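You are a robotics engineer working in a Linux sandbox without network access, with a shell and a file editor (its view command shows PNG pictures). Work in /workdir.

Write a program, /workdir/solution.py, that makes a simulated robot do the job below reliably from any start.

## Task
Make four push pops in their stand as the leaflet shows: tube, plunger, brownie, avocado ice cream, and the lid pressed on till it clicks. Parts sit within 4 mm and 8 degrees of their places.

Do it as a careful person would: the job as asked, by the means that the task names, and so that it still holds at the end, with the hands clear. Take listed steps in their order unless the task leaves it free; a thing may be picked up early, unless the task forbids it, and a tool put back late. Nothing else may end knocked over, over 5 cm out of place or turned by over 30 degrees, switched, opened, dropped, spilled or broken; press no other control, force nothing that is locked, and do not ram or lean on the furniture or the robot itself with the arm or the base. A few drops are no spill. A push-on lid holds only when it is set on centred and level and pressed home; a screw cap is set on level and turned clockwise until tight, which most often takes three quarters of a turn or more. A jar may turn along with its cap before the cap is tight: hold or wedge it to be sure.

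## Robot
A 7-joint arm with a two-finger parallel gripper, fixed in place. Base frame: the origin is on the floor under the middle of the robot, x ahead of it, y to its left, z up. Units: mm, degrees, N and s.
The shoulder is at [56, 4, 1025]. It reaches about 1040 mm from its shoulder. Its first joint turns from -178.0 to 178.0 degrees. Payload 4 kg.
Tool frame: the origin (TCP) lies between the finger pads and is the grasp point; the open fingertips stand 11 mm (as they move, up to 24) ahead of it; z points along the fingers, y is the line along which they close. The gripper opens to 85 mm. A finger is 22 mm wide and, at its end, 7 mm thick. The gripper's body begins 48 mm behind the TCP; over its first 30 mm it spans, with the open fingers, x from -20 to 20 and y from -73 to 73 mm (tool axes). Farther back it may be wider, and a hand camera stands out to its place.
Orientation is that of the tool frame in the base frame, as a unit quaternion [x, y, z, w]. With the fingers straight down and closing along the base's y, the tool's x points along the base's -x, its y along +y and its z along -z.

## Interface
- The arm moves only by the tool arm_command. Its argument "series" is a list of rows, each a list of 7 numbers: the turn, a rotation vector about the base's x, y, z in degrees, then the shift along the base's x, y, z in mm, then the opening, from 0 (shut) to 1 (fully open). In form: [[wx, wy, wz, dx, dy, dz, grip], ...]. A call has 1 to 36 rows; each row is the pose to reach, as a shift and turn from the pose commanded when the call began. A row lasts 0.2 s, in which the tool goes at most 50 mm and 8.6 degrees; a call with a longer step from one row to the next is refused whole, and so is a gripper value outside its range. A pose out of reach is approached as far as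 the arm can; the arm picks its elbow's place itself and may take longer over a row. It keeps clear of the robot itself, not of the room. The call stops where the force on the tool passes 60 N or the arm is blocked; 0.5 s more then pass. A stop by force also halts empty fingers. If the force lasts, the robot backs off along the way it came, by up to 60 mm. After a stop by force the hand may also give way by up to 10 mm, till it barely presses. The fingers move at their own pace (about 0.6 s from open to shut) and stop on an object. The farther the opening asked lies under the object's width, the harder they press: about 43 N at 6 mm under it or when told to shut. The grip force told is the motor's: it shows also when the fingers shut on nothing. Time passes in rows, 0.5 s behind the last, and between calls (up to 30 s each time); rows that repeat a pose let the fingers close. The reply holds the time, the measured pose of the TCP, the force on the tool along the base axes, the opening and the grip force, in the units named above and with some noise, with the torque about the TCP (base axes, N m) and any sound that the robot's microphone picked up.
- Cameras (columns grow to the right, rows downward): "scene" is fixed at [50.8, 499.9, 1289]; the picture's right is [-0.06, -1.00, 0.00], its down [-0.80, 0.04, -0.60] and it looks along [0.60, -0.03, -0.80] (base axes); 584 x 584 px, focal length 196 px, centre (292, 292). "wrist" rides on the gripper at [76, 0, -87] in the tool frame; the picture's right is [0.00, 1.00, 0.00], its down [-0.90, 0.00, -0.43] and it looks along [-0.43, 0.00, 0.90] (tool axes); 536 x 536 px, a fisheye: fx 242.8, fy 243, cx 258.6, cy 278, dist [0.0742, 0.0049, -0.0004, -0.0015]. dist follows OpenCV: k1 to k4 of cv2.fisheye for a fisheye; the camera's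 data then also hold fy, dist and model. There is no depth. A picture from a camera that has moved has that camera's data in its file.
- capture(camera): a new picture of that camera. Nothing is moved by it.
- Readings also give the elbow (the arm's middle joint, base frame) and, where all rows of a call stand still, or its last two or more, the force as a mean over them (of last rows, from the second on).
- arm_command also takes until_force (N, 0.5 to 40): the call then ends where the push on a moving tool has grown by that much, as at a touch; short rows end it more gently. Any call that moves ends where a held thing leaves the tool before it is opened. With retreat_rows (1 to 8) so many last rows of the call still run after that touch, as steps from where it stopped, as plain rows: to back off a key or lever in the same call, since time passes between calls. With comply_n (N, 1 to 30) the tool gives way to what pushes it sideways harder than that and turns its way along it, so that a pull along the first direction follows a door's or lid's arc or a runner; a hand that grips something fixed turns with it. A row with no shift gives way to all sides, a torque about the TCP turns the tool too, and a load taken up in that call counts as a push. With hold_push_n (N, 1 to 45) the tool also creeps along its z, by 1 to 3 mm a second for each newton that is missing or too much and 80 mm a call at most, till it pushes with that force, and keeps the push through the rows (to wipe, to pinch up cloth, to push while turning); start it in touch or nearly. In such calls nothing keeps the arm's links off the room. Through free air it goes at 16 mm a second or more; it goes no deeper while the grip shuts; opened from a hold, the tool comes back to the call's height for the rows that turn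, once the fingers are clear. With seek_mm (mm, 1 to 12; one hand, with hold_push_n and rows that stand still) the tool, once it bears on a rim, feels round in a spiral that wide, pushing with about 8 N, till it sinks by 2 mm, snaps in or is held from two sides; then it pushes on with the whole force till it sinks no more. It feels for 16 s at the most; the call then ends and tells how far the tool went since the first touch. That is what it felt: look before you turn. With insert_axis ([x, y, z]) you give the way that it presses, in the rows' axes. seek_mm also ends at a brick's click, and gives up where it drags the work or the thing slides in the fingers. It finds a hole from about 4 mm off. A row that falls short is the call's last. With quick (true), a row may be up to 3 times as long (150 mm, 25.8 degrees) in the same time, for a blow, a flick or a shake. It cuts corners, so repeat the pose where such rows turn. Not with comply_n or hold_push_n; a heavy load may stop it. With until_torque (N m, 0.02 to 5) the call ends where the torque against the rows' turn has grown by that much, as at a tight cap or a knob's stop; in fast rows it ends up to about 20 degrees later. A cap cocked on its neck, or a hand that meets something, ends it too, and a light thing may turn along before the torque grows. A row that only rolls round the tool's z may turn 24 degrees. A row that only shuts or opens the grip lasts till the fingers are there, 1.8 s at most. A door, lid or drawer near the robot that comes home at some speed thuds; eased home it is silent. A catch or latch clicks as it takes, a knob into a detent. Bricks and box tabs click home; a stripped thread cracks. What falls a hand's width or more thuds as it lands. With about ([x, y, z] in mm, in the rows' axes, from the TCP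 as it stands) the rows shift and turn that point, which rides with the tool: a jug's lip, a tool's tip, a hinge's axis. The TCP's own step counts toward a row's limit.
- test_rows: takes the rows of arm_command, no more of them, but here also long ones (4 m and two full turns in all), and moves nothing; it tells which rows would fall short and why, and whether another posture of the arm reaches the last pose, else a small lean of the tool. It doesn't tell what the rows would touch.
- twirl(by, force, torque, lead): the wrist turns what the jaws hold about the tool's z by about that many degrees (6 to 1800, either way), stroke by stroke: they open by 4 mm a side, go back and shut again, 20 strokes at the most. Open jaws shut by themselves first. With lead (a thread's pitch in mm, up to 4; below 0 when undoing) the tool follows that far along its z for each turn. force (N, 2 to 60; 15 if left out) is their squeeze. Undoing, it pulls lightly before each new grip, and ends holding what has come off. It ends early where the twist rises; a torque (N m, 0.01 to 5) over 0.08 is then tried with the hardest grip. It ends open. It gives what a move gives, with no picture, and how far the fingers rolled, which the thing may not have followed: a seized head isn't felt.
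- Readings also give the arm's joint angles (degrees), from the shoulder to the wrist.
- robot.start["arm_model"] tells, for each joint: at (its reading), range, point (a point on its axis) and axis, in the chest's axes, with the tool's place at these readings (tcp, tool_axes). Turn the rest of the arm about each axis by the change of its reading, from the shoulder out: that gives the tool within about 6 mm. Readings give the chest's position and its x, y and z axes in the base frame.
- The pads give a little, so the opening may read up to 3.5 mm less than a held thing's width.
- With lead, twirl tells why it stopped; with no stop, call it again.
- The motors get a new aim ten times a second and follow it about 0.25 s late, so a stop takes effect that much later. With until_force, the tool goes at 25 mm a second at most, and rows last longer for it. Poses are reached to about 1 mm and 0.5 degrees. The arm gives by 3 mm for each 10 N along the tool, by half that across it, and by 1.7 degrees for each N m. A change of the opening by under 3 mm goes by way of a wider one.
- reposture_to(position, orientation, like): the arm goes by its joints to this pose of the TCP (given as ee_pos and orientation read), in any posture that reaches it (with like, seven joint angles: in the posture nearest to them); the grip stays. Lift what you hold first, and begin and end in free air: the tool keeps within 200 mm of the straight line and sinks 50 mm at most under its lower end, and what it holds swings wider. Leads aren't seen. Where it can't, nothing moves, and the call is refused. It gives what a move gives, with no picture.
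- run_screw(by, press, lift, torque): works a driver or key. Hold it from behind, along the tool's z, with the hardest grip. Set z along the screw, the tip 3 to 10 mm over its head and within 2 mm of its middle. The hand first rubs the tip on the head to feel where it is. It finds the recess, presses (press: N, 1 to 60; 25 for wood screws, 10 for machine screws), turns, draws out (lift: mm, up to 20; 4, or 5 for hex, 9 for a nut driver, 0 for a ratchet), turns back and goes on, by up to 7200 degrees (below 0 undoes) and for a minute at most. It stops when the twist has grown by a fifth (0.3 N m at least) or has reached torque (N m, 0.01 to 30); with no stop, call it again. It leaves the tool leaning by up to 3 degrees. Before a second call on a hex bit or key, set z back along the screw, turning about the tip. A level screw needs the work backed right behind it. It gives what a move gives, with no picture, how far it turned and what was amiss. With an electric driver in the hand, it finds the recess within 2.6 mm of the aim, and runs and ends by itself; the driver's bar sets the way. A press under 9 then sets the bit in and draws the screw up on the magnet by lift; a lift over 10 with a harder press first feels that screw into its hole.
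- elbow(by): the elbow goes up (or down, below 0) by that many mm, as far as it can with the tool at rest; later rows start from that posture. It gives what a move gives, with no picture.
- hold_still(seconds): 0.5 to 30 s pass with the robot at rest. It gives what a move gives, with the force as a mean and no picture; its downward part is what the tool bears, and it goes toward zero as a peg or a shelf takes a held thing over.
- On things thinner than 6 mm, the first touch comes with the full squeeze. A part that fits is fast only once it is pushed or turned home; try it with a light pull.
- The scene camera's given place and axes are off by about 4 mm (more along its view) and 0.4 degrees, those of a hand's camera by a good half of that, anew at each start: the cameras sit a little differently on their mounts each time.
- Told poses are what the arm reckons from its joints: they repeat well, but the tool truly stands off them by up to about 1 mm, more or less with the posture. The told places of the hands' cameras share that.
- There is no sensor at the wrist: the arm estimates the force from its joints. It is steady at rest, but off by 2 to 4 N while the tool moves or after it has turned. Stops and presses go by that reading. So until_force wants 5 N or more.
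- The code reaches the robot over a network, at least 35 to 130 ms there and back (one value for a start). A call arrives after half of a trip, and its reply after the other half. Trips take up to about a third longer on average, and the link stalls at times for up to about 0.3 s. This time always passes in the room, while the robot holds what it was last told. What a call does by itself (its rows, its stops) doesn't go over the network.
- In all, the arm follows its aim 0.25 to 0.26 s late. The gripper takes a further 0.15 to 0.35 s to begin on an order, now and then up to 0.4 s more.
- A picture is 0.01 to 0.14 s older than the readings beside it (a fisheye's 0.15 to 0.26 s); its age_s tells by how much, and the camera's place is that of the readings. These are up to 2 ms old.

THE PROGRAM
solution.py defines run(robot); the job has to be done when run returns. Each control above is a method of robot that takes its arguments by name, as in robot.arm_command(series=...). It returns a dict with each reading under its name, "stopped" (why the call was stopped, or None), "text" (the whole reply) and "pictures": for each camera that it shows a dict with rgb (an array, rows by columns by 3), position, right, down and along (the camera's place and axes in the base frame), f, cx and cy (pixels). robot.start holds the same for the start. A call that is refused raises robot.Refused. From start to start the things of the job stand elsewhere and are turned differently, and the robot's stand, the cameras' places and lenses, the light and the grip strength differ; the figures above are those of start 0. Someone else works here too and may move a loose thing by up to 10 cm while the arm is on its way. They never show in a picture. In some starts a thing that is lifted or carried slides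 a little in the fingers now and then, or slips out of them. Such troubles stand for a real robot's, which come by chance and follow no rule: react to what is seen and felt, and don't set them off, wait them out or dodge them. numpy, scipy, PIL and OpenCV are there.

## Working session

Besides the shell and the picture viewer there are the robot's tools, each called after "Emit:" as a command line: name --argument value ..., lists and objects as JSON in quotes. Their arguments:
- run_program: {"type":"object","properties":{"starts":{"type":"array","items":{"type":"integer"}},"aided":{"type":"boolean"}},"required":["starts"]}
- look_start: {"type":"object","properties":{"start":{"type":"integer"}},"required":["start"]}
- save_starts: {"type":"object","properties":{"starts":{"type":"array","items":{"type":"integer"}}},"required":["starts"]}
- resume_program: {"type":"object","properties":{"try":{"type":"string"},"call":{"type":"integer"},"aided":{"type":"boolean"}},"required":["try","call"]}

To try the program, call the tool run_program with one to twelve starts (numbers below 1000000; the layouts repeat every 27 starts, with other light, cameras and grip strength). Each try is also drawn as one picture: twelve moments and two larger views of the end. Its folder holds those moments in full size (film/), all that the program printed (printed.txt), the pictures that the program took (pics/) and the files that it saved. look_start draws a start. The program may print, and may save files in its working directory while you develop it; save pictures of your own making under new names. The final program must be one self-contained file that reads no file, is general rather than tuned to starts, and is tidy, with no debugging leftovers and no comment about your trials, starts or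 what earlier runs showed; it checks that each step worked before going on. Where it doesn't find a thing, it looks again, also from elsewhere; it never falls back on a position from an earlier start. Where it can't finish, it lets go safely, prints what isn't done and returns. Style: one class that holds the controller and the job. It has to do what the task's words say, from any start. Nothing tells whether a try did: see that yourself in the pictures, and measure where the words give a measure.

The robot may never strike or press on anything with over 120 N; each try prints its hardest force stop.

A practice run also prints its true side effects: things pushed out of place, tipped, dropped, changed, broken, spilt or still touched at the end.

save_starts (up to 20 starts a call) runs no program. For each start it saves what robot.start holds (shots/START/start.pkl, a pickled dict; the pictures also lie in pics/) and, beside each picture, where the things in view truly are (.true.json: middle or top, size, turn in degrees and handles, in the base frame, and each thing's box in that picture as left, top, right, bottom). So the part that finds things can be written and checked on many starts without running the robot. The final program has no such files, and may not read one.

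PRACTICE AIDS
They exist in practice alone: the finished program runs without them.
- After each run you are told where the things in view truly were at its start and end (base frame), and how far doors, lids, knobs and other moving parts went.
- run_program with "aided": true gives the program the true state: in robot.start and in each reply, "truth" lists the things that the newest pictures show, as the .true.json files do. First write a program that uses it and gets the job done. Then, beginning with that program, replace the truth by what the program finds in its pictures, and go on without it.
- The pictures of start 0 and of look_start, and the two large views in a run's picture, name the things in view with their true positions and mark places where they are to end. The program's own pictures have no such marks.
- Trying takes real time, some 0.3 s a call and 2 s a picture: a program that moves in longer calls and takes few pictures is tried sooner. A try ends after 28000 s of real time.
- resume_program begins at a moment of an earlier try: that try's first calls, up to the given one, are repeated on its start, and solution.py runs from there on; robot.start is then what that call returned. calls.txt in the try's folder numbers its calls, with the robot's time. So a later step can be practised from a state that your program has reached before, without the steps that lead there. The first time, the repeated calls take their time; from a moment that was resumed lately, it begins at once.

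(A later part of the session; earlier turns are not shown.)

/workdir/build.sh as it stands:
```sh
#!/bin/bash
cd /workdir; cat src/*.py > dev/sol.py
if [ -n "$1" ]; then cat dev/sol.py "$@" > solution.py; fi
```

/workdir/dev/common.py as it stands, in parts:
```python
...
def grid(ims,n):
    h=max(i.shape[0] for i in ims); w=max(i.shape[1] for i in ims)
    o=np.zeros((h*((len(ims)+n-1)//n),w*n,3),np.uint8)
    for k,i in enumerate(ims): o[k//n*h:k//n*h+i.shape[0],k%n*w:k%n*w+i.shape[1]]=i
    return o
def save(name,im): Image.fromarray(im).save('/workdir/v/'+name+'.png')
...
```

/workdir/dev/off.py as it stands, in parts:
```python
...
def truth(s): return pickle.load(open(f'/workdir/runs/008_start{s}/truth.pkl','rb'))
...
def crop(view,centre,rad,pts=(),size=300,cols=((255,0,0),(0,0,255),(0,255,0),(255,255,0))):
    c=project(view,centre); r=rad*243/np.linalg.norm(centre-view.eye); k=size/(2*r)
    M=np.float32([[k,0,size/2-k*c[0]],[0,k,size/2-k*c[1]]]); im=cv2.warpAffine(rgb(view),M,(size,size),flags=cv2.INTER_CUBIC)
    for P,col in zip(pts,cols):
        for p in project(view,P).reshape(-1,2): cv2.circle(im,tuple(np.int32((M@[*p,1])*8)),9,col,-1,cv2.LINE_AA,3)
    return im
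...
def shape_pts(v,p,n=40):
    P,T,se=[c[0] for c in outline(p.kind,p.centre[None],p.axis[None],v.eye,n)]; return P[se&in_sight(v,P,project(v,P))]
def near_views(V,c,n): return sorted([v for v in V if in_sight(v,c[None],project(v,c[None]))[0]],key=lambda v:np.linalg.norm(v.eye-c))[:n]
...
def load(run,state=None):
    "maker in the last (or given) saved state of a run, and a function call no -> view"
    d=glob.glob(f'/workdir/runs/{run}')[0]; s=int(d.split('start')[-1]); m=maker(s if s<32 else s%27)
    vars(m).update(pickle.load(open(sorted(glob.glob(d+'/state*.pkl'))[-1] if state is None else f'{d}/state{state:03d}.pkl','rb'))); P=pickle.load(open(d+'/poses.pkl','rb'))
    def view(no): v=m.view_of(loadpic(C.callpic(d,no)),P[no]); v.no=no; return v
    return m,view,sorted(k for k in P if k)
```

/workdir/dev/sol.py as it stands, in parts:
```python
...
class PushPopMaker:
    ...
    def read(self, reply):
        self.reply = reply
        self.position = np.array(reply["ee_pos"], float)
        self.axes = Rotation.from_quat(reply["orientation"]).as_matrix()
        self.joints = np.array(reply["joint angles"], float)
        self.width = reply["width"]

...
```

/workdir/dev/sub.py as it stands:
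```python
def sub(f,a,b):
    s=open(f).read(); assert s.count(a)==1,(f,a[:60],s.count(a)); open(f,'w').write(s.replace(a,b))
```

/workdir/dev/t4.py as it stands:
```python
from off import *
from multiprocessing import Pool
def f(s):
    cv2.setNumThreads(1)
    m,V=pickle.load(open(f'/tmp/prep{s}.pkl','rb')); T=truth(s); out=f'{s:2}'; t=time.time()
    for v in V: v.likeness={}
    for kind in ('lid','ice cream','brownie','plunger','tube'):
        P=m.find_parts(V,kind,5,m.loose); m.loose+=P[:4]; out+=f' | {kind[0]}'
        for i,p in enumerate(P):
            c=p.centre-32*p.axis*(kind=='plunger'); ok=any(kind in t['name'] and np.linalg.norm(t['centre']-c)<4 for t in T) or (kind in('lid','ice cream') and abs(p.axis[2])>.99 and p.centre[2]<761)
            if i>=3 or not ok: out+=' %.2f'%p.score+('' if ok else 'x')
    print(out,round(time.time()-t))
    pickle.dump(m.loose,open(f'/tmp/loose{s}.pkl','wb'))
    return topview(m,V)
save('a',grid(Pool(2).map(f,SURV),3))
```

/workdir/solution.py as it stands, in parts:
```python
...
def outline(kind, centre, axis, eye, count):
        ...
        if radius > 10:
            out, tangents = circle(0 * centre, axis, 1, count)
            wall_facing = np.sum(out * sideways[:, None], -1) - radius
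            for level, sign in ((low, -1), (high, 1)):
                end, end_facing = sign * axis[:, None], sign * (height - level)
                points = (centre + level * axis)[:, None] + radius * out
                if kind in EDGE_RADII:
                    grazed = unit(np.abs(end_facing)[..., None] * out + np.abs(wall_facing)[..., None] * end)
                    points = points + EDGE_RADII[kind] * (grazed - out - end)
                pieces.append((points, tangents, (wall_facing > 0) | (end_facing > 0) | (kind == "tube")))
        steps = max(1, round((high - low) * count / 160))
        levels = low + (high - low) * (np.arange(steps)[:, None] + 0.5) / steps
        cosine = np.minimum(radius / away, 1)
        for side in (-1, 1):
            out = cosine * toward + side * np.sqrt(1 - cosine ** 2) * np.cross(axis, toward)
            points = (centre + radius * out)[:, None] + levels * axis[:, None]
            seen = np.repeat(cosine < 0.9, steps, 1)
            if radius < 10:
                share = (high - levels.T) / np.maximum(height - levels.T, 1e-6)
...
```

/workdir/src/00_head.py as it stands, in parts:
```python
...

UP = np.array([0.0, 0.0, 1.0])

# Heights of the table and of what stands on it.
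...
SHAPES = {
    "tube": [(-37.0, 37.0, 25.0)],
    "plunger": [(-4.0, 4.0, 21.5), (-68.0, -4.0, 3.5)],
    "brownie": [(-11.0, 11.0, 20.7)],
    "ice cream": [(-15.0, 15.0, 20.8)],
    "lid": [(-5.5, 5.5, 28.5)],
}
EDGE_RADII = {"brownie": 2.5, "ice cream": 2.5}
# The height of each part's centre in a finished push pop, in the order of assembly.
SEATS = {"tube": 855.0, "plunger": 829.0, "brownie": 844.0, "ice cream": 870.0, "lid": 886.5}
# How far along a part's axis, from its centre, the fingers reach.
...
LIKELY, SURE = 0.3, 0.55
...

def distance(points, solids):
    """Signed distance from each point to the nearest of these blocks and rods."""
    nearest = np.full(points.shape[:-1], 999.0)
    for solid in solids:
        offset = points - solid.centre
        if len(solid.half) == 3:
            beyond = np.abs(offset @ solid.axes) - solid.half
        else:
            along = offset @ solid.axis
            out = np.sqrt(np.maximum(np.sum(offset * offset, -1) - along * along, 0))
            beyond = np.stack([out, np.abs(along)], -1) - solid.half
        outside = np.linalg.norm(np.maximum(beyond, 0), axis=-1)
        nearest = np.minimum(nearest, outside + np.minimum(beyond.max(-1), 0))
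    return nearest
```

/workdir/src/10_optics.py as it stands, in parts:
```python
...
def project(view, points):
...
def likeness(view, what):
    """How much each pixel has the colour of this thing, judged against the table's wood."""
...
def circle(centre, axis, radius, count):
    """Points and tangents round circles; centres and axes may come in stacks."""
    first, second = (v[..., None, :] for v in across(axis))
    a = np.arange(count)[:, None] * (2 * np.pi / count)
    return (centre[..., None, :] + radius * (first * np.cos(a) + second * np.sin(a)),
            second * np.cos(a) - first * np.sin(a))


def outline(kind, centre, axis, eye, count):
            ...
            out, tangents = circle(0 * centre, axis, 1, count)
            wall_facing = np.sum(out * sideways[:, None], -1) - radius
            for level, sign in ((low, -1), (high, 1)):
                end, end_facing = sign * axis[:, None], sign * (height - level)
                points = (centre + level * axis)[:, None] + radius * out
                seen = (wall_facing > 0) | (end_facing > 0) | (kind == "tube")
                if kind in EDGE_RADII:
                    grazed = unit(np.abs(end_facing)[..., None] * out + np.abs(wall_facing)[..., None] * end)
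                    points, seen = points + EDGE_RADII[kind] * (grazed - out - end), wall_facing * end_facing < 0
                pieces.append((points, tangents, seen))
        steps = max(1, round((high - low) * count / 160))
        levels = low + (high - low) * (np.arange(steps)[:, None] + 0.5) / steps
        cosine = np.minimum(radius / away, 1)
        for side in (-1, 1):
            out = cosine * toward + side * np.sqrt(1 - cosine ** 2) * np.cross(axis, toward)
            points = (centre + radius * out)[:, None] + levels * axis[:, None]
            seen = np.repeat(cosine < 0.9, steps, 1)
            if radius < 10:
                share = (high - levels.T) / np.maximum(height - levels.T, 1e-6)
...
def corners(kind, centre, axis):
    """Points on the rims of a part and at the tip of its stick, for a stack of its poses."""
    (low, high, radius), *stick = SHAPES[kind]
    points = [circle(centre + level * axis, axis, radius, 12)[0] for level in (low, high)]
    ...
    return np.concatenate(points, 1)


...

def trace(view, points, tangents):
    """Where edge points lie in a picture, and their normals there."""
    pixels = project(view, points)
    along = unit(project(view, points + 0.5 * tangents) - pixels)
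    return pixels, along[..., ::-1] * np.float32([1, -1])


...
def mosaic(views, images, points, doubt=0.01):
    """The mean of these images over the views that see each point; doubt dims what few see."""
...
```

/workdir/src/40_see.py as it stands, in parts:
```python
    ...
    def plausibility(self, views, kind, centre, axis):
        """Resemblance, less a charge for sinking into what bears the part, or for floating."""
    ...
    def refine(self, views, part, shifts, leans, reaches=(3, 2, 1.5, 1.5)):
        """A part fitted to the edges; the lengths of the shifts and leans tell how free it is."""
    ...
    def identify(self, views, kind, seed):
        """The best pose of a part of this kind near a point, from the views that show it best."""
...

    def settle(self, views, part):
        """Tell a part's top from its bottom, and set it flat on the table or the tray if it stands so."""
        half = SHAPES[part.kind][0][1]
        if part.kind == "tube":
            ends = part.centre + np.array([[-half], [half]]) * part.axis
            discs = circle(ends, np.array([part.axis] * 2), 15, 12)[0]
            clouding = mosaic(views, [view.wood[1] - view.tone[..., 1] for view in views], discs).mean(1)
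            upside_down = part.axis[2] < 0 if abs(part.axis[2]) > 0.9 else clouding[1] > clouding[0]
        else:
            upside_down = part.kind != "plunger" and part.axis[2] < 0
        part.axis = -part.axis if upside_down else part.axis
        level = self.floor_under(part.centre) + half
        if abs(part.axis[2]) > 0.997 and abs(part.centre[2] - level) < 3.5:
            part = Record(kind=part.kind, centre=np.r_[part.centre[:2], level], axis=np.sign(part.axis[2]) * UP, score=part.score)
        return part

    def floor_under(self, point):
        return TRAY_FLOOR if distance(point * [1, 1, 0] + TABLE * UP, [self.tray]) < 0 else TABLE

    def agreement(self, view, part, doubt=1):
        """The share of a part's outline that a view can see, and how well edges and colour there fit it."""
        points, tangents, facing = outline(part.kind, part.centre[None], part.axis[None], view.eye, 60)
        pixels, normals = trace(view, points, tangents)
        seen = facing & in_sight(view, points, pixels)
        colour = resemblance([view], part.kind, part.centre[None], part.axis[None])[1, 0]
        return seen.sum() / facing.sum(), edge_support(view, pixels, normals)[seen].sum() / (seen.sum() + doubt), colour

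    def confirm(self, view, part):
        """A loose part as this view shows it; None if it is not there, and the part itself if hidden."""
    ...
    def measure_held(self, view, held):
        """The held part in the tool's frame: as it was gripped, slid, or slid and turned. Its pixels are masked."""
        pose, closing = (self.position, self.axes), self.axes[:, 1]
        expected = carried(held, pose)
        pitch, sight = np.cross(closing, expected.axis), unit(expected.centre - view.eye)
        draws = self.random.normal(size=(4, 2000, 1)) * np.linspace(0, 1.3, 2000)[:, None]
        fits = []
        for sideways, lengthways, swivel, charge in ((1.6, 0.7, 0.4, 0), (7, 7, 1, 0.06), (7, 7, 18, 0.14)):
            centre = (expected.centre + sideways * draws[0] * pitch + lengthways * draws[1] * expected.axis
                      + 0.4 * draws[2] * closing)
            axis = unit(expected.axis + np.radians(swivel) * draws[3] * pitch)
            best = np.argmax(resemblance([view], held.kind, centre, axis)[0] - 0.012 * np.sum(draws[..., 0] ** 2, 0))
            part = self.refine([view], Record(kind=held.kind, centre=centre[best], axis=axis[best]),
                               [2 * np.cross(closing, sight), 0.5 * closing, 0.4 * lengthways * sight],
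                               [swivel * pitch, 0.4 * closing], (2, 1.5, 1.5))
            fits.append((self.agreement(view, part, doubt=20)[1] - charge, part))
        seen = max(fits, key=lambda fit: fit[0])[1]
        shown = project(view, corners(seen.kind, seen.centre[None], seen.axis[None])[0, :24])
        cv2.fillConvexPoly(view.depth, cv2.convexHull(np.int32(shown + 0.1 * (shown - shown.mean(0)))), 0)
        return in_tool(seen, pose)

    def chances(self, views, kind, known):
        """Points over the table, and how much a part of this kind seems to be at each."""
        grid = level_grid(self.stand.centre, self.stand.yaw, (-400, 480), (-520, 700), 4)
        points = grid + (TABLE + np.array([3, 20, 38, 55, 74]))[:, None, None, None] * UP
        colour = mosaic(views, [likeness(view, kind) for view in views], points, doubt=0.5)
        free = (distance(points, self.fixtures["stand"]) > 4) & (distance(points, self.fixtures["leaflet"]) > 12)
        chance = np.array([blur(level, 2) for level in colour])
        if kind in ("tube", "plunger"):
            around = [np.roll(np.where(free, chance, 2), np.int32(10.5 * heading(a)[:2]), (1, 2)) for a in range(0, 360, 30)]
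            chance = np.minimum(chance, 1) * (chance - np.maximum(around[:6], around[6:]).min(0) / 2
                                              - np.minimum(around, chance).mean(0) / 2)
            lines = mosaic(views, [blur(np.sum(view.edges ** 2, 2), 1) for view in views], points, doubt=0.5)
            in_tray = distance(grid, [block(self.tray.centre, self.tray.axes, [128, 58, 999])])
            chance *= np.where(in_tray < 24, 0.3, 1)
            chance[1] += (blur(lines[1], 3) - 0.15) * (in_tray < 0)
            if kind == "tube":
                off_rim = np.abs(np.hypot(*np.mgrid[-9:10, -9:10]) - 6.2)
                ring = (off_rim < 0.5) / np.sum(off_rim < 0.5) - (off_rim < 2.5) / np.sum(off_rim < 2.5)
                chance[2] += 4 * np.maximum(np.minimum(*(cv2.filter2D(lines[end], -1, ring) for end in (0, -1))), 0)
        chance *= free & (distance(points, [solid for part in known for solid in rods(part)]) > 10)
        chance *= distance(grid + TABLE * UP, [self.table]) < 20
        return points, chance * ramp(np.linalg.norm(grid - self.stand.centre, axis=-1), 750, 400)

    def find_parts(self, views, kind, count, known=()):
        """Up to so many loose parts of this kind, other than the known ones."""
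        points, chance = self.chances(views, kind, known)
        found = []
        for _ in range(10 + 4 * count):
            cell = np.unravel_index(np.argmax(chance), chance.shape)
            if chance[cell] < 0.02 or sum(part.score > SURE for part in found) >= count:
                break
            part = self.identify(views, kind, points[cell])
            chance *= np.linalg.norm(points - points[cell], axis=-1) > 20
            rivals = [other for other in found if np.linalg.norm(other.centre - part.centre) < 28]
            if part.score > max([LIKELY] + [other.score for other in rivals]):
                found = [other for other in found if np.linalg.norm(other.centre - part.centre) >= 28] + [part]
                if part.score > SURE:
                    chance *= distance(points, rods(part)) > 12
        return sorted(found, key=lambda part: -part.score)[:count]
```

```bash
cd /workdir && python - <<'EOF'
import sys,re; sys.path.insert(0,'dev')
from sub import sub
sub('src/10_optics.py','''                    points, seen = points + EDGE_RADII[kind] * (grazed - out - end), wall_facing * end_facing < 0
                pieces.append((points, tangents, seen))
''','''                    points = points + EDGE_RADII[kind] * (grazed - out - end)
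                pieces.append((points, tangents, wall_facing * end_facing < 0 if kind == "brownie" else seen))
''')
sub('src/10_optics.py','''def trace(view''','''def blot_out(image, view, part):
    """Zero the pixels on which the body of a part shows."""
    shown = project(view, corners(part.kind, part.centre[None], part.axis[None])[0, :24])
    cv2.fillConvexPoly(image, cv2.convexHull(np.int32(shown + 0.1 * (shown - shown.mean(0)) + 0.5)), 0)


def trace(view''')
s=open('src/40_see.py').read()
def rep(s,start,end,new):
    a=s.index(start); b=s.index(end) if end else len(s); return s[:a]+new+s[b:]
s=rep(s,'    def settle','    def floor_under','''    def settle(self, views, part):
        """Set a part flat on the table or the tray if that fits as well, and tell its top from its bottom."""
        if part.kind == "plunger":
            return part
        half, poses = SHAPES[part.kind][0][1], [part]
        for sign, height in [(1, half)] + [(-1, half + LID_DOME)] * (part.kind == "lid"):
            centres = (part.centre + self.random.normal(size=(500, 3)) * 7) * [1, 1, 0]
            centres[:, 2] = self.floor_under(part.centre) + height
            best = np.argmax(self.plausibility(views, part.kind, centres, 0 * centres + UP))
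            poses.append(self.refine(views, Record(kind=part.kind, centre=centres[best], axis=sign * UP), LEVEL * 3, []))
        part = max(poses, key=lambda pose: pose.score + 0.04 * (pose is not poses[0]))
        if part.kind == "tube":
            ends = part.centre + np.array([[-half], [half]]) * part.axis
            discs = circle(ends, np.array([part.axis] * 2), 15, 12)[0]
            clouding = mosaic(views, [view.wood[1] - view.tone[..., 1] for view in views], discs).mean(1)
            part.cue = clouding
            upside_down = clouding[1] > clouding[0] + 0.02 * part.axis[2]
        elif part.kind == "lid" and abs(part.axis[2]) > 0.8:
            upside_down = (part.centre[2] > self.floor_under(part.centre) + half + 4) == (part.axis[2] > 0)
        elif part.kind == "lid":
            bulge = mosaic(views, [likeness(view, "lid") for view in views], part.centre + [[-10], [10]] * part.axis)
            upside_down = bulge[0] > bulge[1]
        else:
            upside_down = part.axis[2] < 0
        part.axis = -part.axis if upside_down else part.axis
        return part

''')
s=rep(s,'    def find_parts',None,'''    def find_parts(self, views, kind, count, known):
        """Up to so many loose parts of this kind, other than the known ones."""
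        sure, likely, seeds, chance = [], [], [], None
        while len(sure) < count and len(seeds) < 10 + 3 * count:
            if chance is None:
                points, chance = self.chances(views, kind, known + sure)
            for seed in seeds:
                chance *= np.linalg.norm(points - seed, axis=-1) > 20
            if chance.max() < 0.02:
                break
            seeds.append(points[np.unravel_index(np.argmax(chance), chance.shape)])
            part = self.identify(views, kind, seeds[-1])
            if part.score > SURE and apart(part, known + sure):
                sure, chance = sure + [part], None
            elif part.score > LIKELY:
                likely.append(part)
        for part in sorted(likely, key=lambda part: -part.score):
            if len(sure) < count and apart(part, known + sure):
                sure.append(part)
        return sure

''')
s=s.replace('''        shown = project(view, corners(seen.kind, seen.centre[None], seen.axis[None])[0, :24])
        cv2.fillConvexPoly(view.depth, cv2.convexHull(np.int32(shown + 0.1 * (shown - shown.mean(0)))), 0)
''','''        blot_out(view.depth, view, seen)
''')
s=s.replace('''        """Points over the table, and how much a part of this kind seems to be at each."""
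''','''        """Points over the table, and how much a further part of this kind seems to be at each."""
        for view in views:
            for part in known:
                if part.kind == kind:
                    blot_out(likeness(view, kind), view, part)
''')
open('src/40_see.py','w').write(s)
sub('src/00_head.py','UP = np.array([0.0, 0.0, 1.0])\n','UP, LEVEL = np.eye(3)[2], np.eye(3)[:2]\n')
sub('src/00_head.py','EDGE_RADII = {"brownie": 2.5, "ice cream": 2.5}\n','EDGE_RADII = {"brownie": 2.5, "ice cream": 2.5}\nLID_DOME = 7.0\n')
sub('src/00_head.py','def distance(points','''def apart(part, others):
    return all(np.linalg.norm(other.centre - part.centre) > 25 for other in others)


def distance(points''')
sub('dev/t4.py',"    print(out,round(time.time()-t))","    print(out,round(time.time()-t),[round(p.cue[0]-p.cue[1],2).item().__round__(2) for p in m.loose if p.kind=='tube'],[(p.kind,p.axis) for p in m.loose if p.kind!='plunger' and p.axis[2]<.9999])")
EOF
./build.sh; cd dev; export OMP_NUM_THREADS=1 OPENBLAS_NUM_THREADS=1; python t4.py
```

```text
 0 | l 0.75 | i 0.69 | b 0.67 | p 0.50 0.38x | t 0.64 0.36x 73 [0.13, 0.12, 0.21, 0.07] []
 1 | l 0.75 | i 0.72 | b 0.68 | p 0.49 0.37x | t 0.64 69 [0.15, 0.18, 0.13, 0.19] []
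 4 | l 0.75 | i 0.73 | b 0.77 | p 0.47 0.37x | t 0.67 0.39x 69 [0.16, 0.1, 0.16, 0.04] []
 5 | l 0.74 | i 0.68 | b 0.76 | p 0.59 0.38x | t 0.66 0.36x 71 [0.23, 0.13, 0.09, 0.12] []
22 | l 0.65 | i 0.67 | b 0.65 | p 0.59 0.35x | t 0.63 73 [0.2, 0.12, 0.17, 0.01] []
23 | l 0.73 | i 0.67 | b 0.71 | p 0.53 0.36x | t 0.65 0.40x 72 [0.14, 0.15, 0.12, 0.04] []
 2 | l 0.74 | i 0.74 | b 0.71 | p 0.66 0.34x | t 0.65 0.35x 76 [0.26, 0.15, 0.16, 0.08] []
 3 | l 0.75 | i 0.64 | b 0.76 | p 0.51 0.37x | t 0.68 0.33x 72 [0.17, 0.01, 0.17, 0.12] []
 6 | l 0.75 0.31x | i 0.53 | b 0.72 | p 0.48x 0.37x | t 0.64 0.38x 64 [0.14, 0.13, 0.16, -0.07] [('tube', array([-0., -0., -1.]))]
 8 | l 0.69 | i 0.73 | b 0.71 | p 0.49 0.37x | t 0.62 0.40x 67 [0.16, 0.21, 0.1, 0.19] []
13 | l 0.64 | i 0.70 | b 0.76 | p 0.55 0.36x | t 0.64 0.35x 72 [0.12, 0.15, 0.07, 0.17] []
15 | l 0.75 | i 0.64 | b 0.77 | p 0.60 0.36x | t 0.63 0.31x 72 [0.12, 0.23, 0.13, 0.08] []
```

```bash
cd /workdir && sed -i '/part.cue = clouding/d; s/clouding\[0\] + 0.02 \* part.axis\[2\]/clouding[0] + 0.12 * part.axis[2]/' src/40_see.py && sed -i 's/,\[round(p.cue.*tube.\],\[(p.kind/,[(p.kind/' dev/t4.py && ./build.sh && cd dev && cat > t27.py <<'EOF'
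from off import *
m,V=pickle.load(open('/tmp/prep6.pkl','rb')); L=pickle.load(open('/tmp/loose6.pkl','rb')); m.loose=L
print([((p.centre-32*p.axis).round(),p.axis,round(p.score,2)) for p in L if p.kind=='plunger'],[(t['centre'],t.get('tilt')) for t in truth(6) if 'plunger' in t['name']])
ims=[]
for k in('plunger','ice cream'):
    p=[p for p in L if p.kind==k][3]; ims+=[crop(v,p.centre,70,[shape_pts(v,p,20)],280) for v in near_views(V,p.centre,5)]
save('a',grid(ims,5))
EOF
python t27.py
```

```text
[(array([520., 224., 754.]), array([-0.63,  0.73,  0.28]), np.float64(0.66)), (array([197., 377., 752.]), array([0.65, 0.69, 0.31]), np.float64(0.65)), (array([365., 246., 753.]), array([ 0.39, -0.88,  0.28]), np.float64(0.49)), (array([461., 163., 756.]), array([ 0.55, -0.81,  0.22]), np.float64(0.48))] [([521.0, 225.0, 752.0], 74), ([198.0, 378.0, 751.0], 72), ([366.0, 247.0, 752.0], 74), ([462.0, 161.0, 753.0], 74)]
```

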